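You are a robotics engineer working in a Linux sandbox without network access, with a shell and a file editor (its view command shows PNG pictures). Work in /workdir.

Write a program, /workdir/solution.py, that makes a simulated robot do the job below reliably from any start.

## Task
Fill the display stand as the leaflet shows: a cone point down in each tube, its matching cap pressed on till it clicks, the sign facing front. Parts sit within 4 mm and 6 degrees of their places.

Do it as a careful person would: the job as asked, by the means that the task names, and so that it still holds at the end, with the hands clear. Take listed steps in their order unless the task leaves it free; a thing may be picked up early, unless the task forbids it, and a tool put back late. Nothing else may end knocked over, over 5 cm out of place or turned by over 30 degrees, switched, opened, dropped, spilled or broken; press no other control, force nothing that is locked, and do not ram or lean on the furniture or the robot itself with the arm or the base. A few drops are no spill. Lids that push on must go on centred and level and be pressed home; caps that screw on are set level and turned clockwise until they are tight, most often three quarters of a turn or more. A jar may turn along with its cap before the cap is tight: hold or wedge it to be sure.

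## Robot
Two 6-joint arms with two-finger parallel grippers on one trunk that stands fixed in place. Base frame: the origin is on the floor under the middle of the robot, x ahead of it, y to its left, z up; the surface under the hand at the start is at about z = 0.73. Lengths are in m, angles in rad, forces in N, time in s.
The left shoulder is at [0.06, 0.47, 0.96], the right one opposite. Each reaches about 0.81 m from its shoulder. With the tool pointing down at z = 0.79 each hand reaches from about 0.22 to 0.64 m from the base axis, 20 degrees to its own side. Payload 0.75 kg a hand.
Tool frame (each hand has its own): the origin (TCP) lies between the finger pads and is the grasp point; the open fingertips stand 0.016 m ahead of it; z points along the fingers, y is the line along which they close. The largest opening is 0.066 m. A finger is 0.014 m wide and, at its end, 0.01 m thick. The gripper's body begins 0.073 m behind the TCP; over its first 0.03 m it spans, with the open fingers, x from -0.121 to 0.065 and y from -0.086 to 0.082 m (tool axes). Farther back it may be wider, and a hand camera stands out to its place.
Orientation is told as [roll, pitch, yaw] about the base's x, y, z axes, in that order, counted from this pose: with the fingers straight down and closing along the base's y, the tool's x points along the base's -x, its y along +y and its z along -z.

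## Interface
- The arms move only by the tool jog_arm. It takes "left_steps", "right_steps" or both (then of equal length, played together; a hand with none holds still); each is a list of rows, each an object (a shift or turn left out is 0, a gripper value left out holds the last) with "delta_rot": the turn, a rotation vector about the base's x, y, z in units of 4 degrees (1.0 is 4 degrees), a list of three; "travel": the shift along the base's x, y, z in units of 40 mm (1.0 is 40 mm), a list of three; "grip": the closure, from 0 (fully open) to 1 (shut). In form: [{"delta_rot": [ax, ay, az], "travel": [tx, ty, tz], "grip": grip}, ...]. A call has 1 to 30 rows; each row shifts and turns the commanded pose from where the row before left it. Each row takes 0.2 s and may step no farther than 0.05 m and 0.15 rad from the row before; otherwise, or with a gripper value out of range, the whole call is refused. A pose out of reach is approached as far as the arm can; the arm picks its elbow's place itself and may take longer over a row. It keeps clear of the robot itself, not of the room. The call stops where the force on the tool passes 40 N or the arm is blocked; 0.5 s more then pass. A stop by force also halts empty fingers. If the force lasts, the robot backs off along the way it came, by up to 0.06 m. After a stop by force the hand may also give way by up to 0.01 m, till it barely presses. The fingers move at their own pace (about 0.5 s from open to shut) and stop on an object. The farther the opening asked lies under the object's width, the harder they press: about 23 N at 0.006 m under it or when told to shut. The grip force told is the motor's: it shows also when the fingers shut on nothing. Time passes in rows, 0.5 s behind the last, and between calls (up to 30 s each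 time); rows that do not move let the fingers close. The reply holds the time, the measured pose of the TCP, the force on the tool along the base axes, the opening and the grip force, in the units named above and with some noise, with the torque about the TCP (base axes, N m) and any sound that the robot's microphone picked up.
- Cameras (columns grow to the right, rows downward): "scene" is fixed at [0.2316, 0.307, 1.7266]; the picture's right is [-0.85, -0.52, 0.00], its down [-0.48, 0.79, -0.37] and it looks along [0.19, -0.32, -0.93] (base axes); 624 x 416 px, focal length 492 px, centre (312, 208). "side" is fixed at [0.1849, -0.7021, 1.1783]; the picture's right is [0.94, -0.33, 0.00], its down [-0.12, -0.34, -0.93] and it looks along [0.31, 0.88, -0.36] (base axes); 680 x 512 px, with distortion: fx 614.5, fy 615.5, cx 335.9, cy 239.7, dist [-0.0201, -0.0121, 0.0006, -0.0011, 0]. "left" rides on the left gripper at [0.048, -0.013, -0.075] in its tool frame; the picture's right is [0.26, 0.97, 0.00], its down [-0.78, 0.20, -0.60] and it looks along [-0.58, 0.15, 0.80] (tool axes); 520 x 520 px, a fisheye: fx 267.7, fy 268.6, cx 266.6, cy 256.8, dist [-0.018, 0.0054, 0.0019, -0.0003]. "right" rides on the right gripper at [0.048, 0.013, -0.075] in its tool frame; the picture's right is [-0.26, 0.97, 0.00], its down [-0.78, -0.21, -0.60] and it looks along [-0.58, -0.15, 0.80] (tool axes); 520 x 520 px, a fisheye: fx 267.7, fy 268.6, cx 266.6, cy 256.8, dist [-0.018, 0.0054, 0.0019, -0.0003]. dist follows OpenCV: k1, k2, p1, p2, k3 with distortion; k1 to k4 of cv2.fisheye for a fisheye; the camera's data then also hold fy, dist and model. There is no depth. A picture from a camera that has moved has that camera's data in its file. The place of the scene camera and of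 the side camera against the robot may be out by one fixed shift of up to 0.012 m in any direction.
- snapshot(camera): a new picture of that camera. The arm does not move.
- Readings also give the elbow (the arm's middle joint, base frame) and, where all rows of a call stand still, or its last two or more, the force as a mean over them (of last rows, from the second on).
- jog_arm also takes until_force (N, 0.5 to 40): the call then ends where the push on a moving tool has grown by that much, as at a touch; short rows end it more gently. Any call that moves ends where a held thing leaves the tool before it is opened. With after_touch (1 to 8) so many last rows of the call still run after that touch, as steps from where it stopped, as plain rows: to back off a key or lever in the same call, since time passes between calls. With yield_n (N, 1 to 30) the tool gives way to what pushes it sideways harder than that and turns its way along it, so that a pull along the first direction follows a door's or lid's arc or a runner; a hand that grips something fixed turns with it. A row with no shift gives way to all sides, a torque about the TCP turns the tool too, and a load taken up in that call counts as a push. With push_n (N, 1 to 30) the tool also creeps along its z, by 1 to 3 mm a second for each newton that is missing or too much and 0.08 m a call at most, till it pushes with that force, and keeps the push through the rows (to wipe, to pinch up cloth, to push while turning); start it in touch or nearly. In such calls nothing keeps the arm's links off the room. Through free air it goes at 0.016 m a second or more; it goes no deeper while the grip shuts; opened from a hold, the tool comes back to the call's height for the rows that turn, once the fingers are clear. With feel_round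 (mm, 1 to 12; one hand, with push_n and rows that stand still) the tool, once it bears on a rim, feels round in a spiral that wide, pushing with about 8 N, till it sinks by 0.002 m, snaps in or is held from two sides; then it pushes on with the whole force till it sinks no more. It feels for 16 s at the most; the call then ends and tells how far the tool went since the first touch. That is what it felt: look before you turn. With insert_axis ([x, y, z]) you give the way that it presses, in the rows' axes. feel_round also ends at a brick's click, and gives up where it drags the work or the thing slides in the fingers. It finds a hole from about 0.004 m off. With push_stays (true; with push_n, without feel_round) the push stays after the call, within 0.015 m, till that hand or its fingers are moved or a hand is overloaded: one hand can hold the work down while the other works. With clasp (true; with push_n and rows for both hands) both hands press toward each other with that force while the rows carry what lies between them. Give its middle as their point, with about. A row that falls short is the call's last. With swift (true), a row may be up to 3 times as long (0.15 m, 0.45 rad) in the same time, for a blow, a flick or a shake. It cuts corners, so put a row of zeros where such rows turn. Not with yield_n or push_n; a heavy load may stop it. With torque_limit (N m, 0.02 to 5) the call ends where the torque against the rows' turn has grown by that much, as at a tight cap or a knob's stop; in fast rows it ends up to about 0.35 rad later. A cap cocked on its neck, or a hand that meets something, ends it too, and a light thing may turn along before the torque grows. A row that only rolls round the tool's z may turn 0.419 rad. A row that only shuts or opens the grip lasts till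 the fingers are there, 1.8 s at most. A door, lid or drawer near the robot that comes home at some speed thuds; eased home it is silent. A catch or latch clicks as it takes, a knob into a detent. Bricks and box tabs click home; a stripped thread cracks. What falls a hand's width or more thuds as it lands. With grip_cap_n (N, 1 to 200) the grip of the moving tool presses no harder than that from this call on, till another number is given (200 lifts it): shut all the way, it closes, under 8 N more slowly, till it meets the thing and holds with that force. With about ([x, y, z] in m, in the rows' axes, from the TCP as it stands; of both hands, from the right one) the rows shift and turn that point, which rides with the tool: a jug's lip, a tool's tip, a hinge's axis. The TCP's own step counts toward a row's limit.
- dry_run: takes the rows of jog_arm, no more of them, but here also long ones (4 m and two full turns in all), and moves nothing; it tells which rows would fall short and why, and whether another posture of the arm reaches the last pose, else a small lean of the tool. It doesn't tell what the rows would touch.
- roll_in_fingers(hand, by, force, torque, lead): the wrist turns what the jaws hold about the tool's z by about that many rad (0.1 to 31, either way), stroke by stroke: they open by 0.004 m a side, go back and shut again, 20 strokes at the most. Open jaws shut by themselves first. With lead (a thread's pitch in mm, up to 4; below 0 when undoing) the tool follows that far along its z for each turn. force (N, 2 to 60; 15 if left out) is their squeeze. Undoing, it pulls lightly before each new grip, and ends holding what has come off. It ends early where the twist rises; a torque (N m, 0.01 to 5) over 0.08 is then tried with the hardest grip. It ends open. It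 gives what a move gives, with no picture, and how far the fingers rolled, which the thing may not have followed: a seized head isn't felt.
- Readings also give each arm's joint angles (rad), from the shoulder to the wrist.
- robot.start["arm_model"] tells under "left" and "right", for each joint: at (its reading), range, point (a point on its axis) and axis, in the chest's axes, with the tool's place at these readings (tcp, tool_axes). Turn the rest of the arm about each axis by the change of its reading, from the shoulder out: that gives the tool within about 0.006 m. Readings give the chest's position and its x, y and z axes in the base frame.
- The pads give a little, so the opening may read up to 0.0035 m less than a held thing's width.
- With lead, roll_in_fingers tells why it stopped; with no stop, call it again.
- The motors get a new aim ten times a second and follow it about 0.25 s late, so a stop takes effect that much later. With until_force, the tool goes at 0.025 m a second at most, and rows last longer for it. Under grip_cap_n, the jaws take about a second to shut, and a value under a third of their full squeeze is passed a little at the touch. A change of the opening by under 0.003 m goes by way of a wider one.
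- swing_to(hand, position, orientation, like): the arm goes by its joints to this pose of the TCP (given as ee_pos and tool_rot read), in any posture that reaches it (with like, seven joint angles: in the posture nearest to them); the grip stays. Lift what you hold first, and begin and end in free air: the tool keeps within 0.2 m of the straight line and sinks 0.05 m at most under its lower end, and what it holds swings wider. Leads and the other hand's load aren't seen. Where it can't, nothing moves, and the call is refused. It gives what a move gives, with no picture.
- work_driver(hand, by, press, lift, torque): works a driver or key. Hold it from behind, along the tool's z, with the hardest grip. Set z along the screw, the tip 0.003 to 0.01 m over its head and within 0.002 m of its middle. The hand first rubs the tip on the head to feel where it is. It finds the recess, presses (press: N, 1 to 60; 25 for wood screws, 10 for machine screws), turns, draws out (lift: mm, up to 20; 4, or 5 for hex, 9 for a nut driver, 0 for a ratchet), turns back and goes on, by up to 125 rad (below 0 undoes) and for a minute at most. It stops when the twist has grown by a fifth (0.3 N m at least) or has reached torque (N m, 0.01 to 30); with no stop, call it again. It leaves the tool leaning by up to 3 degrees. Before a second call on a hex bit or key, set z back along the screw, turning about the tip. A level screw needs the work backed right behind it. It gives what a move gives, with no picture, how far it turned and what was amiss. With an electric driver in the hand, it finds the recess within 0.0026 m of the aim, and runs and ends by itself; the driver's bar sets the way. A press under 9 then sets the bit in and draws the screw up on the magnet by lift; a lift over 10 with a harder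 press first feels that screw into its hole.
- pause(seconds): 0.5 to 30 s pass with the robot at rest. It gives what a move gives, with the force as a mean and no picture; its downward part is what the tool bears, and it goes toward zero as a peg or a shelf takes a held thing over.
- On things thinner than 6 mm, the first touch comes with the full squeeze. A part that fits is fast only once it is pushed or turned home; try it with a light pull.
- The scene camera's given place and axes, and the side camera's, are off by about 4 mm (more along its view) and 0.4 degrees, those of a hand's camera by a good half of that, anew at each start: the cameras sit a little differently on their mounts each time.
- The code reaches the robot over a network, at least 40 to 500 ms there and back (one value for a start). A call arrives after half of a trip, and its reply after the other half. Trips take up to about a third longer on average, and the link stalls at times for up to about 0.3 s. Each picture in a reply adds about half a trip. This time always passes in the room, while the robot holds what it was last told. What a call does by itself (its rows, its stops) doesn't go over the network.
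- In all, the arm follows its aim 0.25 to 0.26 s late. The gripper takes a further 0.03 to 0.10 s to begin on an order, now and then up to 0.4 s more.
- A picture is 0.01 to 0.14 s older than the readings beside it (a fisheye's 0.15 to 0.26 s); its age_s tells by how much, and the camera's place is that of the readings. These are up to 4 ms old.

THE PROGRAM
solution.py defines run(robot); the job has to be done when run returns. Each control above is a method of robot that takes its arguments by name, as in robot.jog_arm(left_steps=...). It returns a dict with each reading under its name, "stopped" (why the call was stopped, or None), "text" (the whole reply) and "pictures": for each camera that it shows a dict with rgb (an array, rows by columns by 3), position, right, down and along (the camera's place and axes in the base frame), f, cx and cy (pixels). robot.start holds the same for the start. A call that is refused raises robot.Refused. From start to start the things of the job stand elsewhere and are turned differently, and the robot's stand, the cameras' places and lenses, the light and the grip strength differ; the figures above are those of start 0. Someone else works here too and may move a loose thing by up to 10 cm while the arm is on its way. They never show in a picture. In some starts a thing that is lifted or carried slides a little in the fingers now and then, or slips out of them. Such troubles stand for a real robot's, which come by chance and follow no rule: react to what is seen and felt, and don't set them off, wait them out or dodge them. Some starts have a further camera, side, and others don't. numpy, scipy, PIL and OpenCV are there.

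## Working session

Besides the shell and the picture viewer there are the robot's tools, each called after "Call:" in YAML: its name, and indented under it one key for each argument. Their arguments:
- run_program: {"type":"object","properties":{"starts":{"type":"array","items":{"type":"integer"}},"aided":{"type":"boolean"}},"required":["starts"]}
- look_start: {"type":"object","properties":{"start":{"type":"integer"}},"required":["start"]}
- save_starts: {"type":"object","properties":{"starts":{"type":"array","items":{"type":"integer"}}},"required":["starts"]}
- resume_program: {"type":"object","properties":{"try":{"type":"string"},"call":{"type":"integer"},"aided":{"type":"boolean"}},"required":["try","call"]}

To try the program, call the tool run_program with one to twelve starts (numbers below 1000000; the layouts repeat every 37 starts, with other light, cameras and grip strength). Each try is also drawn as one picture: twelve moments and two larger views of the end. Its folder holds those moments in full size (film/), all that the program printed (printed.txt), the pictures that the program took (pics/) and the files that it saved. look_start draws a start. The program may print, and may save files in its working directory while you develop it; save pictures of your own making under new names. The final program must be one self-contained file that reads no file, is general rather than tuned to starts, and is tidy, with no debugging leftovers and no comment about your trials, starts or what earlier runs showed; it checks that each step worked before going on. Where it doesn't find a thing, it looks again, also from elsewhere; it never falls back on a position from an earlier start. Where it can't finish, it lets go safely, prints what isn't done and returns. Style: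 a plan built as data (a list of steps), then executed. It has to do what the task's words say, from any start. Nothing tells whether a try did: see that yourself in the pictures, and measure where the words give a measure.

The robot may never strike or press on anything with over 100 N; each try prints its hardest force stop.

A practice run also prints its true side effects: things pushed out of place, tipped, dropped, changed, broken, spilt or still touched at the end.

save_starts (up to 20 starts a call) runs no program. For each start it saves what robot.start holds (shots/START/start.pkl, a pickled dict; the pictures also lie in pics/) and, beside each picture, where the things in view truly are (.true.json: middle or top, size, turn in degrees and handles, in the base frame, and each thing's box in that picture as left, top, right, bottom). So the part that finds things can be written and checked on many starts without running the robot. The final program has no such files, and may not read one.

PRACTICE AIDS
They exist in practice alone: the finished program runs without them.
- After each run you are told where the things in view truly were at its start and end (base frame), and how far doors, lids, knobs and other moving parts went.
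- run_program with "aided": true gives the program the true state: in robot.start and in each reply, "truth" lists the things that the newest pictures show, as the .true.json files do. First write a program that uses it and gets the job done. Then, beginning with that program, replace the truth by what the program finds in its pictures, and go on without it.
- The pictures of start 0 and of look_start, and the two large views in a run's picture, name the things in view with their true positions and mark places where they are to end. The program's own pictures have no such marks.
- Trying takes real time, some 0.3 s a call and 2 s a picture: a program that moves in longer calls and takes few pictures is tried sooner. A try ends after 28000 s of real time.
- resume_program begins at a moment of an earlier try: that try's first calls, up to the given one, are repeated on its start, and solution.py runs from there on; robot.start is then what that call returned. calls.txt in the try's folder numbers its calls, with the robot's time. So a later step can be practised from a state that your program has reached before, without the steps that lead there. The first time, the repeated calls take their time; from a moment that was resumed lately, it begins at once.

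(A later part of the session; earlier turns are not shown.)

```bash
cd /workdir && ls && cat src/a_geom.py src/b_kin.py
```

```text
__pycache__
calib.pkl
calib2.pkl
dev.py
mont.py
pics
plot.py
runs
shots
solution.py
src
start0
t1.py
t10.py
t11.py
t12.py
t13.py
t14.py
t2.py
t3.py
t4.py
t5.py
t6.py
t7.py
t8.py
t9.py
truth.py
v
"""Fill the display stand: tubes, cones, caps and sign, in the leaflet's order."""
import itertools
from dataclasses import dataclass, field

import cv2
import numpy as np
from scipy import ndimage, optimize
from scipy.spatial.transform import Rotation

# ---------------------------------------------------------------- geometry

UP = np.array([0.0, 0.0, 1.0])
TOOL_DOWN = np.diag([-1.0, 1.0, -1.0])


def unit(v):
    v = np.asarray(v, float)
    return v / np.maximum(np.linalg.norm(v, axis=-1, keepdims=True), 1e-12)


def wrap(a):
    return (a + np.pi) % (2 * np.pi) - np.pi


def rot(v):
    return cv2.Rodrigues(np.asarray(v, float))[0]


def rotvec(R):
    return Rotation.from_matrix(R).as_rotvec()


def pose(R=None, p=(0, 0, 0)):
    T = np.eye(4)
    if R is not None:
        T[:3, :3] = R
    T[:3, 3] = p
    return T


def flat_pose(x, y, yaw, z):
    return pose(rot([0, 0, yaw]), [x, y, z])


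def yaw_of(T):
    return np.arctan2(T[1, 0], T[0, 0])


def inv(T):
    return pose(T[:3, :3].T, -T[:3, :3].T @ T[:3, 3])


def apply(T, P):
    return np.asarray(P, float) @ T[:3, :3].T + T[:3, 3]


def shifted(T, d):
    return pose(T[:3, :3], T[:3, 3] + d)


def nudged(T, v):
    """T shifted by v[:3] and turned about its own origin by v[3:], in the outer axes."""
    return pose(rot(v[3:]) @ T[:3, :3], T[:3, 3] + v[:3])


def gap(A, B):
    """The shift and turn that take A to B."""
    return np.r_[B[:3, 3] - A[:3, 3], rotvec(B[:3, :3] @ A[:3, :3].T)]


def tool_axes(heading, tilt):
    """Fingers pointing along the heading, tilted up from straight down; the jaws close level."""
    return rot([0, 0, heading]) @ rot([0, -tilt, 0]) @ TOOL_DOWN


def nearest_rotation(M):
    U, _, Vt = np.linalg.svd(M)
    return U @ Vt


class Picture:
    """A picture with its lens; T is the camera's pose as the robot tells it."""

    def __init__(self, data):
        self.rgb = np.ascontiguousarray(data["rgb"])
        self.height, self.width = self.rgb.shape[:2]
        self.focal = np.array([data["f"], data.get("fy", data["f"])], float)
        self.centre = np.array([data["cx"], data["cy"]], float) - 0.5
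        self.fisheye = data.get("model") == "fisheye"
        self.dist = np.array(data.get("dist", np.zeros(5)), float)
        axes = np.column_stack([data["right"], data["down"], data["along"]])
        self.T = pose(nearest_rotation(axes), data["position"])

    def _fisheye_radius(self, angle):
        s, k = angle * angle, self.dist
        return angle * (1 + s * (k[0] + s * (k[1] + s * (k[2] + s * k[3]))))

    def _distort(self, xy):
        k1, k2, p1, p2, k3 = self.dist
        x, y = xy[..., 0], xy[..., 1]
        s = np.minimum(x * x + y * y, 1.5)
        g = 1 + s * (k1 + s * (k2 + s * k3))
        return np.stack([x * g + 2 * p1 * x * y + p2 * (s + 2 * x * x),
                         y * g + p1 * (s + 2 * y * y) + 2 * p2 * x * y], -1)

    def pixels(self, P):
        """Pixels of points given in the camera's axes."""
        if self.fisheye:
            r = np.maximum(np.hypot(P[..., 0], P[..., 1]), 1e-9)
            angle = np.minimum(np.arctan2(r, P[..., 2]), 1.6)
            xy = P[..., :2] * (self._fisheye_radius(angle) / r)[..., None]
        else:
            xy = self._distort(P[..., :2] / np.maximum(P[..., 2:], 1e-3))
        return xy * self.focal + self.centre

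    def rays(self, px):
        """Unit rays of pixels, in the camera's axes."""
        xy = (np.asarray(px, float) - self.centre) / self.focal
        if self.fisheye:
            r = np.maximum(np.linalg.norm(xy, axis=-1), 1e-9)
            angle = r.copy()
            for _ in range(5):
                angle = angle + r - self._fisheye_radius(angle)
            return np.concatenate([xy * (np.sin(angle) / r)[..., None], np.cos(angle)[..., None]], -1)
        plain = xy.copy()
        for _ in range(5):
            plain = plain + xy - self._distort(plain)
        return unit(np.concatenate([plain, np.ones_like(plain[..., :1])], -1))

    def project(self, camera, P):
        return self.pixels((np.asarray(P, float) - camera[:3, 3]) @ camera[:3, :3])

    def on_level(self, camera, px, z):
        """Where the rays of pixels meet the level z."""
        d = self.rays(px) @ camera[:3, :3].T
        reach = (z - camera[2, 3]) / np.minimum(d[..., 2], -1e-3)
        return camera[:3, 3] + d * reach[..., None]
from a_geom import *  # DEV

# -------------------------------------------------------------- kinematics

SIDE = {"left": -1.0, "right": 1.0}
SHOULDER = {"left": np.array([0.06, 0.47, 0.96]), "right": np.array([0.06, -0.47, 0.96])}
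UPPER_ARM = np.array([0.06, 0.0, 0.3])
FOREARM = 0.3
HAND_LENGTH = 0.1997
FLANGE_TO_TOOL = np.array([[0.0, 0.0, 1.0], [0.0, 1.0, 0.0], [-1.0, 0.0, 0.0]])
JOINT_AXES = np.eye(3)[[2, 1, 1, 0, 1, 0]]
JOINT_LOW = np.array([-3.05, -1.81, -1.53, -3.05, -1.83, -3.05])
JOINT_HIGH = np.array([3.05, 1.22, 1.53, 3.05, 2.19, 3.05])
LINKS = np.array([[0, 0, 0], UPPER_ARM, [0, 0, 0], [FOREARM, 0, 0], [0, 0, 0], [HAND_LENGTH, 0, 0]])


def joints_from_reading(hand, angles):
    s = SIDE[hand]
    return np.array([s * angles[0], angles[1], angles[3] - np.pi / 2, s * angles[4], angles[5], s * angles[6]])


def chain(hand, q):
    """Each joint's axis and place, and the tool's pose."""
    R, p = np.eye(3), SHOULDER[hand]
    axes, places = [], []
    for axis, angle, link in zip(JOINT_AXES, q, LINKS):
        axes.append(R @ axis)
        places.append(p)
        R = R @ rot(axis * angle)
        p = p + R @ link
    return np.array(axes), np.array(places), pose(R @ FLANGE_TO_TOOL, p)


def forward(hand, q):
    return chain(hand, q)[2]


def jacobian(hand, q):
    axes, places, T = chain(hand, q)
    return np.vstack([np.cross(axes, T[:3, 3] - places).T, axes.T])


def inverse(hand, T, near=None):
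    """Joint angles, elbow up, for a tool pose; None where it is out of reach."""
    w = T[:3, 3] - HAND_LENGTH * T[:3, 2] - SHOULDER[hand]
    upper, far = np.linalg.norm(UPPER_ARM), np.linalg.norm(w)
    cosine = (far ** 2 - upper ** 2 - FOREARM ** 2) / (2 * upper * FOREARM)
    if abs(cosine) > 0.995:
        return None
    bend = np.arccos(cosine)
    rise = np.arctan2(w[2], np.hypot(w[0], w[1])) + np.arctan2(FOREARM * np.sin(bend), upper + FOREARM * cosine)
    crook = np.arctan2(UPPER_ARM[2], UPPER_ARM[0])
    q = [np.arctan2(w[1], w[0]), crook - rise, bend - crook]
    M = (rot([0, 0, q[0]]) @ rot([0, q[1] + q[2], 0])).T @ T[:3, :3] @ FLANGE_TO_TOOL.T
    wrist = np.array([np.arctan2(M[1, 0], -M[2, 0]), np.arccos(np.clip(M[0, 0], -1, 1)), np.arctan2(M[0, 1], M[0, 2])])
    flipped = np.array([wrap(wrist[0] + np.pi), -wrist[1], wrap(wrist[2] + np.pi)])
    if near is not None and np.abs(flipped - near[3:]).sum() < np.abs(wrist - near[3:]).sum():
        wrist = flipped
    return np.r_[q, wrist]


def weight_torques(hand, q):
    """The torque that the links' weight puts on each joint."""
    axes, places, T = chain(hand, q)
    lumps = [(1, 0.8, 0.27 * places[1] + 0.73 * places[2]),
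             (2, 0.74, 0.38 * places[2] + 0.62 * places[4]),
             (4, 0.12, apply(T, [0, 0, -0.15])),
             (5, 0.6, apply(T, [-0.024, 0, -0.09]))]
    torques = np.zeros(6)
    for last, mass, centre in lumps:
        moments = np.cross(centre - places[:last + 1], -9.81 * mass * UP)
        torques[:last + 1] += np.sum(moments * axes[:last + 1], axis=1)
    return torques
```

```bash
cd /workdir && cat src/c_edges.py dev.py mont.py truth.py plot.py
```

```text
from b_kin import *  # DEV

# ------------------------------------------------- fitting outlines to pictures
#
# An outline is an array of samples, each three vectors in a body's own axes: a point on an edge,
# the edge's direction and the way to its brighter side (zero where either side may be brighter).


def samples(points, along, bright=0.0):
    points = np.asarray(points, float)
    return np.stack([points, np.broadcast_to(along, points.shape), np.broadcast_to(bright, points.shape)], 1)


def line(a, b, bright=0.0, step=0.004):
    a, b = np.asarray(a, float), np.asarray(b, float)
    n = max(2, int(np.linalg.norm(b - a) / step))
    return samples(a + np.outer((np.arange(n) + 0.5) / n, b - a), unit(b - a), bright)


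def ring(centre, radius, bright=0.0, n=20, start=0.0, sweep=2 * np.pi):
    """A level circle or arc; bright is +1 where the outside is the brighter, -1 where the inside is."""
    a = start + sweep * (np.arange(n) + 0.5) / n
    out = np.column_stack([np.cos(a), np.sin(a), np.zeros(n)])
    return samples(centre + radius * out, np.cross(UP, out), bright * out)


def flanks(eye, foot, top, r_foot, r_top, bright=0.0, step=0.004):
    """The two contour lines of a round rod, as seen from the eye."""
    foot, top = np.asarray(foot, float), np.asarray(top, float)
    axis = unit(top - foot)
    across = (eye - foot) - axis * ((eye - foot) @ axis)
    radius_at_eye = r_foot + (r_top - r_foot) * ((eye - foot) @ axis) / np.linalg.norm(top - foot)
    cosine = radius_at_eye / max(np.linalg.norm(across), 1e-9)
    if abs(cosine) > 0.9:
        return np.zeros((0, 3, 3))
    outs = [cosine * unit(across) + s * np.sqrt(1 - cosine ** 2) * np.cross(axis, unit(across)) for s in (1, -1)]
    return np.concatenate([line(foot + r_foot * o, top + r_top * o, bright * o, step) for o in outs])


def box_edges(low, high, step=0.004, floor=True):
    """The top, upright and (with floor) bottom edges of a box."""
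    corners = [(low[0], low[1]), (high[0], low[1]), (high[0], high[1]), (low[0], high[1])]
    parts = []
    for a, b in zip(corners, corners[1:] + corners[:1]):
        parts += [line((*a, high[2]), (*b, high[2]), step=step), line((*a, low[2]), (*a, high[2]), step=step)]
        if floor:
            parts.append(line((*a, low[2]), (*b, low[2]), step=2 * step))
    return np.concatenate(parts)


def moved(T, outline):
    out = outline @ T[:3, :3].T
    out[:, 0] += T[:3, 3]
    return out


def behind_box(eye, P, low, high, slack=0.0004):
    """Which points the box hides from the eye."""
    d = P - eye
    d = np.where(np.abs(d) < 1e-9, 1e-9, d)
    a, b = (np.asarray(low) + slack - eye) / d, (np.asarray(high) - slack - eye) / d
    enter, leave = np.minimum(a, b).max(-1), np.maximum(a, b).min(-1)
    return (enter < leave) & (enter < 1) & (leave > 0)


def behind_rod(eye, P, foot, top, radius):
    """Which points a round rod with flat ends hides from the eye."""
    length = np.linalg.norm(top - foot)
    axis = (top - foot) / length
    d, e = P - eye, eye - foot
    dz, ez = d @ axis, e @ axis
    dz = np.where(np.abs(dz) < 1e-9, 1e-9, dz)
    dr, er = d - dz[..., None] * axis, e - ez * axis
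    a = np.maximum(np.sum(dr * dr, -1), 1e-12)
    middle = -(dr @ er) / a
    square = middle ** 2 - (er @ er - radius ** 2) / a
    half = np.sqrt(np.maximum(square, 0))
    enter = np.maximum(middle - half, np.minimum(-ez / dz, (length - ez) / dz))
    leave = np.minimum(middle + half, np.maximum(-ez / dz, (length - ez) / dz))
    return (square > 0) & (enter < leave) & (enter < 1) & (leave > 0)


def read_at(image, px):
    """The image's values at pixels, interpolated."""
    flat = np.asarray(px, np.float32).reshape(-1, 2)
    rows = -(-len(flat) // 1024)
    grid = np.zeros((max(rows, 1) * 1024, 2), np.float32)
    grid[:len(flat)] = flat
    values = cv2.remap(image, grid.reshape(-1, 1024, 2), None, cv2.INTER_LINEAR, borderMode=cv2.BORDER_REPLICATE)
    return values.reshape((-1,) + image.shape[2:])[:len(flat)].reshape(np.shape(px)[:-1] + image.shape[2:])


def in_frame(picture, px, margin=4):
    inside = np.all((px > margin) & (px < np.array([picture.width, picture.height]) - 1 - margin), -1)
    if picture.fisheye:
        inside &= np.linalg.norm(px - picture.centre, axis=-1) < 272 - margin
    return inside


def edge_profiles(picture, outline, reach, faint=0.04):
    """For an outline in the camera's axes: pixels, normals, offsets and how edge-like the picture is at each."""
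    px = picture.pixels(outline[:, 0])
    along = unit(picture.pixels(outline[:, 0] + 1e-4 * outline[:, 1]) - px)
    normal = along[:, ::-1] * [1, -1]
    polarity = np.sign(np.sum((picture.pixels(outline[:, 0] + 1e-4 * outline[:, 2]) - px) * normal, 1))
    offsets = np.arange(-reach - 2, reach + 2.01, 0.5)
    grid = (px[:, None, None] + offsets[None, :, None, None] * normal[:, None, None]
            + np.array([-1.3, 0, 1.3])[None, None, :, None] * along[:, None, None])
    values = read_at(picture.rgb.astype(np.float32), grid).mean(2)
    slope = 2 * ndimage.gaussian_filter1d(values, 1.3, axis=1, order=1, mode="nearest")
    steep = np.linalg.norm(slope, axis=2) / np.sqrt(3)
    steep *= (polarity[:, None] == 0) | (slope.sum(2) * polarity[:, None] > 0)
    level = ndimage.uniform_filter1d(values.mean(2), 9, axis=1) + 25
    contrast = steep / level / faint
    return px, normal, offsets, steep, contrast ** 2 / (1 + contrast ** 2)


def edge_candidates(offsets, steep, strength):
    """The subpixel offset of each profile's peaks, and their strengths (zero off the peaks)."""
    before, at, after = steep[:, :-2], steep[:, 1:-1], steep[:, 2:]
    peak = (at > before) & (at >= after)
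    fine = np.clip(0.25 * (before - after) / np.minimum(before - 2 * at + after, -1e-9), -0.3, 0.3)
    weight = strength[:, 1:-1] * peak
    best = np.argsort(-weight, axis=1)[:, :5]
    return np.take_along_axis(offsets[1:-1] + fine, best, 1), np.take_along_axis(weight, best, 1)


@dataclass
class Fit:
    x: np.ndarray
    cov: np.ndarray
    hits: np.ndarray

    @property
    def share(self):
        return float(self.hits.mean()) if len(self.hits) else 0.0


def fit_outline(picture, select, x, prior_cov, reaches=(6, 2.5), faint=0.04, sample_noise=1.0):
    """Adjust x, whose prior is zero with this covariance, till an outline lies on the picture's edges.

    select(x) settles which samples are in view and returns a function from x to them, in the camera's axes.
    """
    prior = np.linalg.inv(prior_cov)
    x, info, hits = np.array(x, float), prior, np.zeros(0)
    for reach in reaches:
        place = select(x)
        outline = place(x)
        if len(outline) < 4:
            return Fit(x, prior_cov, np.zeros(0))
        px, normal, *profiles = edge_profiles(picture, outline, reach, faint)
        found, strength = edge_candidates(*profiles)
        J = np.column_stack([np.sum((picture.pixels(place(x + 1e-5 * e)[:, 0]) - px) * normal, 1) / 1e-5
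                             for e in np.eye(len(x))])
        step = np.zeros(len(x))
        for spread in np.geomspace(0.6 * reach, max(0.6, 0.15 * reach), 7):
            weight = strength * np.exp(-0.5 * ((found - (J @ step)[:, None]) / spread) ** 2)
            total = weight.sum(1)
            aim = (weight * found).sum(1) / np.maximum(total, 1e-9)
            trust = total / (total + 0.25) / max(sample_noise, spread) ** 2
            info = prior + (J.T * trust) @ J
            step = np.linalg.solve(info, (J.T * trust) @ aim - prior @ x)
        hits = ((np.abs(found - (J @ step)[:, None]) < 1.0) * strength).max(1) > 0.3
        x = x + step
    return Fit(x, np.linalg.inv(info), hits)
import sys; sys.path.insert(0,'/workdir/src'); sys.path.insert(0,'/workdir')
from b_kin import *
import json,pickle,glob,os,time
from mont import mont
np.set_printoptions(precision=4,suppress=True,linewidth=170)
def load(path):
    d=json.load(open(path.replace('.png','.json'))); d['rgb']=cv2.imread(path)[:,:,::-1]; return Picture(d)
def readpose(r,h): return pose(Rotation.from_euler('xyz',r[h+'_tool_rot']).as_matrix()@TOOL_DOWN,r[h+'_ee_pos'])
class Raw:
    def __init__(s,robot):
        s.robot=robot; s.cmd={h:readpose(robot.start,h) for h in SIDE}; s.log=[]; s.last=robot.start
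    def go(s,h,T,grip=None,step=0.04,turn=0.12,extra=0,tag='',**kw):
        g=gap(s.cmd[h],T); n=int(max(1,np.ceil(np.linalg.norm(g[:3])/step),np.ceil(np.linalg.norm(g[3:])/turn)))
        row={'travel':list(g[:3]/n/0.04),'delta_rot':list(np.degrees(g[3:])/4/n)}
        if grip is not None: row['grip']=grip
        rows=[row]*n+[{}]*extra
        while rows:
            r=s.robot.jog_arm(**{h+'_steps':rows[:30]},**kw); rows=rows[30:]
        s.cmd[h]=T; s.last=r
        if r['stopped']: print('STOP',tag,r['stopped'])
        s.log.append(dict(kind='go',hand=h,cmd=T,r=r,tag=tag)); return r
    def pause(s,h,t,tag=''):
        r=s.robot.pause(seconds=t); s.last=r; s.log.append(dict(kind='pause',hand=h,cmd=s.cmd[h],r=r,tag=tag)); return r
    def snap(s,c,tag=''):
        r=s.robot.snapshot(camera=c); s.log.append(dict(kind='snap',cam=c,pic=r['pictures'][c],r=s.last,truth=r.get('truth'),tag=tag)); return r
    def save(s): pickle.dump((s.robot.start,s.log),open('log.pkl','wb'))
def draw(pic,outline=None,hits=None,scale=3,box=None,gam=.7,pts=None):
    im=(255*(pic.rgb[:,:,::-1]/255.)**gam).astype(np.uint8)
    px=pic.pixels(outline[:,0]) if outline is not None else pts
    if box is None:
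        lo=np.maximum(px.min(0)-15,0).astype(int); hi=(px.max(0)+15).astype(int); box=(*lo,*hi)
    im=im[box[1]:box[3],box[0]:box[2]]
    if scale>20: scale=scale/max(im.shape[:2])
    im=cv2.resize(im,None,fx=scale,fy=scale,interpolation=cv2.INTER_CUBIC)
    for k,p in enumerate(px):
        c=(0,255,255) if hits is None or k>=len(hits) else ((0,255,0) if hits[k] else (0,0,255))
        cv2.circle(im,tuple(int(round(v*16)) for v in (p-box[:2]+.5)*scale-.5),16,c,-1,cv2.LINE_AA,4)
    return im
import cv2,numpy as np,sys
def mont(ims,out,cols=3,scale=1.0):
    ims=[cv2.imread(i) if isinstance(i,str) else i for i in ims]
    if scale!=1: ims=[cv2.resize(i,None,fx=scale,fy=scale,interpolation=cv2.INTER_CUBIC if scale>1 else cv2.INTER_AREA) for i in ims]
    h=max(i.shape[0] for i in ims); w=max(i.shape[1] for i in ims)
    rows=(len(ims)+cols-1)//cols
    M=np.zeros((rows*h,cols*w,3),np.uint8)
    for k,i in enumerate(ims): M[k//cols*h:k//cols*h+i.shape[0],k%cols*w:k%cols*w+i.shape[1]]=i
    cv2.imwrite(out,M)
if __name__=='__main__':
    mont(sys.argv[3:],'/workdir/v/m.png',int(sys.argv[1]),float(sys.argv[2]))
import json,glob,numpy as np
def truth(s):
    T=[]
    for f in sorted(glob.glob(f'/workdir/shots/{s}/pics/*.true.json')):
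        for t in json.load(open(f))['things']:
            if not any(u['name']==t['name'] and np.allclose(u['centre'],t['centre'],atol=1e-3) for u in T): T.append(t)
    return T
import cv2,numpy as np
COL=[(200,0,0),(0,0,220),(0,150,0),(0,140,200),(180,0,180),(90,90,90),(200,200,0),(0,0,0)]
def panel(series,title='',w=460,h=300,line=False):
    im=np.full((h,w,3),255,np.uint8)
    X=np.concatenate([np.asarray(s[0],float) for s in series]);Y=np.concatenate([np.asarray(s[1],float) for s in series])
    x0,x1,y0,y1=X.min(),X.max()+1e-9,Y.min(),Y.max()+1e-9
    f=lambda x,y:(int(50+(x-x0)/(x1-x0)*(w-60)),int(h-25-(y-y0)/(y1-y0)*(h-45)))
    for v in np.linspace(y0,y1,5): cv2.putText(im,'%.3g'%v,(0,f(x0,v)[1]+4),0,.38,(0,0,0),1); cv2.line(im,f(x0,v),f(x1,v),(230,230,230))
    for v in np.linspace(x0,x1,5): cv2.putText(im,'%.3g'%v,(f(v,y0)[0]-20,h-5),0,.38,(0,0,0),1)
    if y0<0<y1: cv2.line(im,f(x0,0),f(x1,0),(150,150,150))
    if x0<0<x1: cv2.line(im,f(0,y0),f(0,y1),(150,150,150))
    for k,(x,y) in enumerate(series):
        p=[f(a,b) for a,b in zip(x,y)]
        for q in p: cv2.circle(im,q,2,COL[k%8],-1)
        if line and p: cv2.polylines(im,[np.array(p)],False,COL[k%8])
    cv2.putText(im,title,(55,13),0,.5,(0,0,0),1)
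    return im
```

```bash
cd /workdir && cat t11.py t14.py; cat shots/0/pics/*scene.true.json | head -c 3000
```

```text
from dev import *
from c_edges import *
from truth import truth
G0=np.array([.016,.036,-.036,.012,.046,-.012,.036,.0105,.002,-.048,.0025,.047,.002])
def stand(g):
    h1,h2,y1,y2,sx,ya,yb,r,ch,ys,ws,ls,cs=g; W=.075;D=.06;h3=.056
    boxes=[((-W,-D,0),(W,D,h1)),((-W,y1,0),(W,D,h2)),((-W,y2,0),(W,D,h3))]
    prof=[(-D,0),(-D,h1),(y1,h1),(y1,h2),(y2,h2),(y2,h3),(D,h3),(D,0)]
    def ln(a,b,n,br=0.): a=np.array(a,float);b=np.array(b,float); return samples(a+np.outer((np.arange(n)+.5)/n,b-a),unit(b-a),br)
    E=[ln((-W,*p),(W,*p),36) for p in prof[1:-1] if p not in (prof[2],prof[4])]
    for s in (-W,W): E+=[ln((s,*a),(s,*b),8) for a,b in zip(prof,prof[1:])]
    E+=[ring(np.array([x,y,z-ch]),r,1) for y,z in ((ya,h2),(yb,h3)) for x in (-sx,0,sx)]
    E+=[ln((-.04,ys+s*ws,h1-cs),(.04,ys+s*ws,h1-cs),20,np.array([0,s,0.])) for s in (-1,1)]
    E+=[ln((s*ls,ys-.002,h1),(s*ls,ys+.002,h1),2,np.array([s,0,0.])) for s in (-1,1)]
    E=np.concatenate(E); vis=E[:,0].copy(); vis[-164:,2]+=.002
    return E,boxes,vis
E0,B0,V0=stand(G0)
def green(pic):
    f=cv2.GaussianBlur(pic.rgb.astype(np.float32),(0,0),1); return (f[...,1]-np.maximum(f[...,0],f[...,2]*.95))/(f[...,1]+10)
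def fit(pic,S,mask):
    def keep(C):
        eye=apply(inv(S),C[:3,3]); ok=~np.any([behind_box(eye,V0,*b) for b in B0],0)
        px=pic.project(C,apply(S,E0[:,0])); return ok&in_frame(pic,px)&(read_at(mask,px)<.5)
    def select(x):
        e=E0[keep(nudged(pic.T,x))]
        return lambda x:moved(inv(nudged(pic.T,x))@S,e)
    g=np.clip(green(pic)/.12,0,1); o=select(np.zeros(6))(np.zeros(6)); 
    best=(-1,None)
    gx=cv2.Sobel(cv2.GaussianBlur(g,(0,0),2),-1,1,0);gy=cv2.Sobel(cv2.GaussianBlur(g,(0,0),2),-1,0,1);GG=np.dstack([gx,gy])
    px=pic.pixels(o[:,0]); n=unit(pic.pixels(o[:,0]+1e-4*o[:,1])-px)[:,::-1]*[1,-1]
    for a in np.arange(-.15,.151,.015):
        for b in np.arange(-.15,.151,.015):
            v=np.array([a,b,0]); p=pic.pixels(o[:,0]@rot(v)); sc=np.abs((read_at(GG,p)*n).sum(1)).sum()
            if sc>best[0]: best=(sc,v)
    x=np.r_[0,0,0,pic.T[:3,:3]@best[1]]
    f=fit_outline(pic,select,x,np.diag([.01]*3+[.08]*3)**2,(12,6,3,2))
    return f,select(f.x)(f.x),keep(nudged(pic.T,f.x))
if __name__=='__main__':
  out=[];P=[]
  for s in (11,4,33):
    st,L=pickle.load(open(f'runs/005_start{s}/log.pkl','rb')); t=[t for t in truth(s) if 'stand' in t['name']][0]; S=flat_pose(*t['centre'][:2],np.radians(t['yaw']),.73)
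    for h in SIDE:
        E=[e for e in L if e['kind']=='snap' and e['cam']==h]
        mx=np.percentile([e['pic']['rgb'].mean(2) for e in E],85,axis=0); mask=cv2.dilate(cv2.morphologyEx((mx<np.median(mx[100:200,200:300])*.5).astype(np.float32),cv2.MORPH_OPEN,np.ones((3,3))),np.ones((9,9)))
        for k,e in enumerate(E):
            pic=Picture(e['pic']); f,o,kp=fit(pic,S,mask)
            out.append(dict(s=s,h=h,tag=e['tag'],pic=pic,x=f.x,cov=f.cov,share=f.share,keep=kp,S=S,r=e['r']))
            if k==7: P.append(draw(pic,o,f.hits,600))
        o=[d for d in out if d['s']==s and d['h']==h]; print(s,h,np.round(np.percentile([d['share'] for d in o],[0,10,50]),2),np.mean([d['x'] for d in o],0),np.std([d['x'] for d in o],0))
  pickle.dump(out,open('calib.pkl','wb')); mont(P,'v/m.png',3)
from t13 import *
from t11 import stand,G0,moved,edge_profiles
g=G0.copy(); g[7]=.0101; g[8]=.0016; E0=stand(g)[0]
def intr(d):
    p=d['pic']; o=moved(inv(nudged(p.T,d['x']))@d['S'],E0[d['keep']]); px,n,*_=edge_profiles(p,o,2)
    A=np.column_stack([((p.project(nudged(p.T,d['x']+1e-5*e),apply(d['S'],E0[d['keep'],0]))-px)*n).sum(1)/1e-5 for e in np.eye(6)])
    q=px-p.centre
    B=np.column_stack([n[:,0]*268,n[:,1]*268,(q*n).sum(1),(q*n).sum(1)*(q**2).sum(1)/268**2])
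    return np.linalg.lstsq(A,B,rcond=None)[0]
for s in (11,4,33):
  st,L=pickle.load(open(f'runs/005_start{s}/log.pkl','rb'))
  for h in SIDE:
    sg={};cur=np.zeros(6);pq=None
    for e in L:
        if e['kind']!='snap' and e['hand']==h:
            q=joints_from_reading(h,e['r'][h+'_joint angles'])
            if pq is not None: cur=np.clip(cur+(q-pq)/.004,-1,1)
            pq=q; sg[e['r']['t']]=cur
    E=[d for d in D if d['s']==s and d['h']==h and d['share']>.82]; M,sd=getmount(E,h); print(s,h,len(E))
    F=[features(d,h,M) for d in E]
    for f,d in zip(F,E): f['intr']=intr(d); f['hyst']=f['off']*sg[d['r']['t']]
    Y=np.array([d['x'] for d in E]); 
    Wt=[np.linalg.cholesky(np.linalg.inv(d['cov']*.3+np.diag([.0002]*3+[.0005]*3)**2)).T for d in E]
    b=['off','mount','world','grav']
    for keys in (b,b+['intr'],b+['intr','hyst'],b+['intr','hyst','base'],b+['intr','hyst','base','link1','link2','link3','link4'],b+['intr','hyst','sin']):
        A=np.array([np.hstack([f[k] for k in keys]) for f in F])
        WA=np.vstack([w@a for w,a in zip(Wt,A)]); WY=np.concatenate([w@y for w,y in zip(Wt,Y)])
        sig=np.concatenate([np.full(F[0][k].shape[1],dict(off=.05,intr=.02,world=.02).get(k,.004)) for k in keys])
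        x=np.linalg.solve(WA.T@WA+np.diag(sig**-2.),WA.T@WY); R=Y-A@x
        n=dict(link4=16).get(keys[-1],F[0][keys[-1]].shape[1])
        print('  ',keys[-1],np.std(WY-WA@x).round(2),(R.std(0)*1000).round(1), (x[-n:]*1000).round(1))
{"time_s": 0.0, "things": [{"name": "display stand", "centre": [0.431, 0.054, 0.758], "size": [0.15, 0.12, 0.056], "yaw": -172.0, "tilt": 0, "foot_top_z": [0.73, 0.786], "box": [248, 201, 307, 269]}, {"name": "clear tube", "centre": [0.58, 0.376, 0.795], "size": [0.019, 0.019, 0.117], "yaw": -113.0, "tilt": 0, "foot_top_z": [0.736, 0.853], "box": [116, 323, 144, 341]}, {"name": "brown cone", "centre": [0.45, -0.069, 0.792], "size": [0.013, 0.013, 0.109], "yaw": -61.0, "tilt": 0, "foot_top_z": [0.738, 0.847], "box": [312, 166, 318, 189]}, {"name": "clear tube", "centre": [0.562, 0.334, 0.795], "size": [0.019, 0.019, 0.117], "yaw": -113.0, "tilt": 0, "foot_top_z": [0.736, 0.853], "box": [139, 307, 165, 326]}, {"name": "white cone", "centre": [0.371, -0.112, 0.792], "size": [0.013, 0.013, 0.109], "yaw": -61.0, "tilt": 0, "foot_top_z": [0.738, 0.847], "box": [355, 167, 364, 190]}, {"name": "clear tube", "centre": [0.545, 0.291, 0.795], "size": [0.019, 0.019, 0.117], "yaw": -113.0, "tilt": 0, "foot_top_z": [0.736, 0.853], "box": [161, 292, 185, 312]}, {"name": "pink cone", "centre": [0.411, -0.09, 0.792], "size": [0.013, 0.013, 0.109], "yaw": -61.0, "tilt": 0, "foot_top_z": [0.738, 0.847], "box": [334, 167, 341, 184]}, {"name": "clear tube", "centre": [0.622, 0.358, 0.795], "size": [0.019, 0.019, 0.117], "yaw": -113.0, "tilt": 0, "foot_top_z": [0.736, 0.853], "box": [104, 302, 133, 321]}, {"name": "brown cone", "centre": [0.468, -0.102, 0.792], "size": [0.013, 0.013, 0.109], "yaw": -61.0, "tilt": 0, "foot_top_z": [0.738, 0.847], "box": [313, 149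, 319, 167]}, {"name": "clear tube", "centre": [0.605, 0.316, 0.795], "size": [0.019, 0.019, 0.117], "yaw": -113.0, "tilt": 0, "foot_top_z": [0.736, 0.853], "box": [126, 287, 154, 307]}, {"name": "white cone", "centre": [0.389, -0.145, 0.792], "size": [0.013, 0.013, 0.109], "yaw": -61.0, "tilt": 0, "foot_top_z": [0.738, 0.847], "box": [355, 150, 364, 174]}, {"name": "clear tube", "centre": [0.587, 0.273, 0.795], "size": [0.019, 0.019, 0.117], "yaw": -113.0, "tilt": 0, "foot_top_z": [0.736, 0.853], "box": [149, 272, 173, 292]}, {"name": "pink cone", "centre": [0.429, -0.124, 0.792], "size": [0.013, 0.013, 0.109], "yaw": -61.0, "tilt": 0, "foot_top_z": [0.738, 0.847], "box": [335, 150, 341, 167]}, {"name": "sign", "centre": [0.624, -0.186, 0.757], "size": [0.09, 0.003, 0.042], "yaw": -123.0, "tilt": 0, "foot_top_z": [0.736, 0.778], "box": [258, 99, 295, 123]}, {"name": "brown cap", "centre": [0.483, 0.157, 0.738], "size": [0.025, 0.025, 0.016], "yaw": 143.0, "tilt": 0, "foot_top_z": [0.73, 0.746], "box": [239, 262, 252, 275]}, {"name": "white cap", "centre": [0.47, 0.37, 0.738], "size": [0.025, 0.025, 0.016], "yaw": -109.0, "tilt": 0, "foot_top_z": [0.73, 0.746], "box": [182, 357, 196, 371]}]}
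```

View /workdir/start0/pics/000_scene.png

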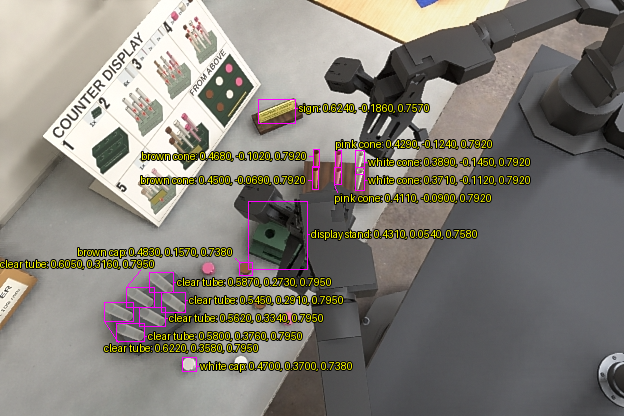

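```bash
cd /workdir && cat t13.py; ls runs runs/004_start6/pics runs/007_start0/pics; cat solution.py
```

```text
from dev import *
D=pickle.load(open('calib2.pkl','rb'))
def getmount(D,h):
    Ms=[inv(readpose(d['r'],h))@d['pic'].T for d in D]
    return nudged(Ms[0],np.mean([gap(Ms[0],m) for m in Ms],0)),np.std([gap(Ms[0],m) for m in Ms],0)
def features(d,h,M):
    q=inverse(h,d['pic'].T@inv(M),joints_from_reading(h,d['r'][h+'_joint angles'])); d['q']=q
    axes,places,T=chain(h,q); C=d['pic'].T; p=C[:3,3]
    J=np.vstack([np.cross(axes,p-places).T,axes.T]); tg=weight_torques(h,q)
    def twist(R,o):
        A=np.zeros((6,6)); A[:3,:3]=R; A[3:,3:]=R; A[:3,3:]=np.cross(R.T,p-o).T; return A
    Rf=rot([0,0,q[0]])@rot([0,q[1]+q[2],0])
    F=dict(off=J,mount=twist(T[:3,:3],T[:3,3]),world=twist(np.eye(3),np.array([.4,0,.73]))[:,[0,1,5]],grav=(J*tg)[:,1:5],back=(J*np.tanh(tg/.05))[:,3:5],
      base=twist(np.eye(3),places[0])[:,[2,3,4]],link1=twist(rot([0,0,q[0]]),places[0])[:,[0,1,3]],link2=twist(rot([0,0,q[0]])@rot([0,q[1],0]),places[2])[:,[0,2,3,5]],link3=twist(Rf,places[4])[:,[0,2,5]],link4=twist(Rf@rot([q[3],0,0]),places[4])[:,[1,2,5]],gain=J*q,sin=np.hstack([J*np.sin(q),J*np.cos(q)]))
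    return F
if __name__=='__main__':
 for s in (11,4,33):
  for h in SIDE:
    E=[d for d in D if d['s']==s and d['h']==h]; M,sd=getmount(E,h); print(s,h,len(E),gap(np.eye(4),M),sd)
    F=[features(d,h,M) for d in E]
    Y=np.array([d['x'] for d in E]); 
    Wt=[np.linalg.cholesky(np.linalg.inv(d['cov']*.3+np.diag([.0003]*3+[.001]*3)**2)).T for d in E]
    for keys in (['off','mount','world'],['off','mount','world','grav'],['off','mount','world','grav','back'],['off','mount','world','grav','back','base','link1','link2','link3','link4'],['off','mount','world','grav','back','gain']):
        A=np.array([np.hstack([f[k] for k in keys]) for f in F])
        WA=np.vstack([w@a for w,a in zip(Wt,A)]); WY=np.concatenate([w@y for w,y in zip(Wt,Y)])
        x=np.linalg.solve(WA.T@WA+np.eye(A.shape[2])/.05**2,WA.T@WY); R=Y-A@x
        print('  ',len(keys),np.std(WY-WA@x).round(2),(R.std(0)*1000).round(1), (x*1000).round(1) if keys[-1]=='back' else '')
runs:
003_start6
004_start6
005_start11
005_start33
005_start4
006_start11
007_start0

runs/004_start6/pics:
000_left.json
000_left.png
000_right.json
000_right.png
000_scene.json
000_scene.png
000_side.json
000_side.png
002_scene.json
002_scene.png
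004_left.json
004_left.png
009_left.json
009_left.png
011_left.json
011_left.png
063_left.json
063_left.png
064_side.json
064_side.png
067_left.json
067_left.png
069_left.json
069_left.png
072_left.json
072_left.png
075_left.json
075_left.png
077_left.json
077_left.png
079_left.json
079_left.png
082_left.json
082_left.png

runs/007_start0/pics:
000_left.json
000_left.png
000_right.json
000_right.png
000_scene.json
000_scene.png
000_side.json
000_side.png
003_side.json
003_side.png
006_side.json
006_side.png
009_side.json
009_side.png
012_side.json
012_side.png
015_left.json
015_left.png
018_left.json
018_left.png
020_left.json
020_left.png
022_left.json
022_left.png
025_left.json
025_left.png
027_left.json
027_left.png
029_right.json
029_right.png
032_right.json
032_right.png
034_right.json
034_right.png
036_right.json
036_right.png
039_right.json
039_right.png
041_right.json
041_right.png
import sys; sys.path.insert(0,'/workdir')
from dev import *
def run(robot):
    R=Raw(robot); h='right'
    for h in SIDE:
        q0=joints_from_reading(h,robot.start[h+'_joint angles'])
        R.cmd[h]=forward(h,q0+[0,-.024,-.006,0,0,0])
    R.go('left',pose(tool_axes(0,0),[.33,.44,.86]))
    C=Picture(robot.start['pictures']['side']).T; h='right'
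    p=apply(C,[0,.09,.42]); z=C[:3,1]
    for name,y in (('alongy',C[:3,2]),('alongx',C[:3,0]),('alongx2',-C[:3,0])):
        T=pose(np.column_stack([np.cross(y,z),y,z]),p)
        R.go(h,T,grip=0,extra=2); R.snap('side',name)
        if name=='alongx': R.go(h,T,grip=.7,extra=3); R.snap('side',name+'c')
    R.go(h,pose(tool_axes(0,0),[.36,-.42,.86]))
    for h in SIDE:
        for g in (0,.25,.5,.7,.85,1):
            R.go(h,R.cmd[h],grip=g,extra=3); R.snap(h,'g')
    R.save()
```

```bash
cd /workdir && python mont.py 3 1 runs/004_start6/pics/{004,009,011,063,067,069,072,075,077}_left.png
```

```text
(no output)
```

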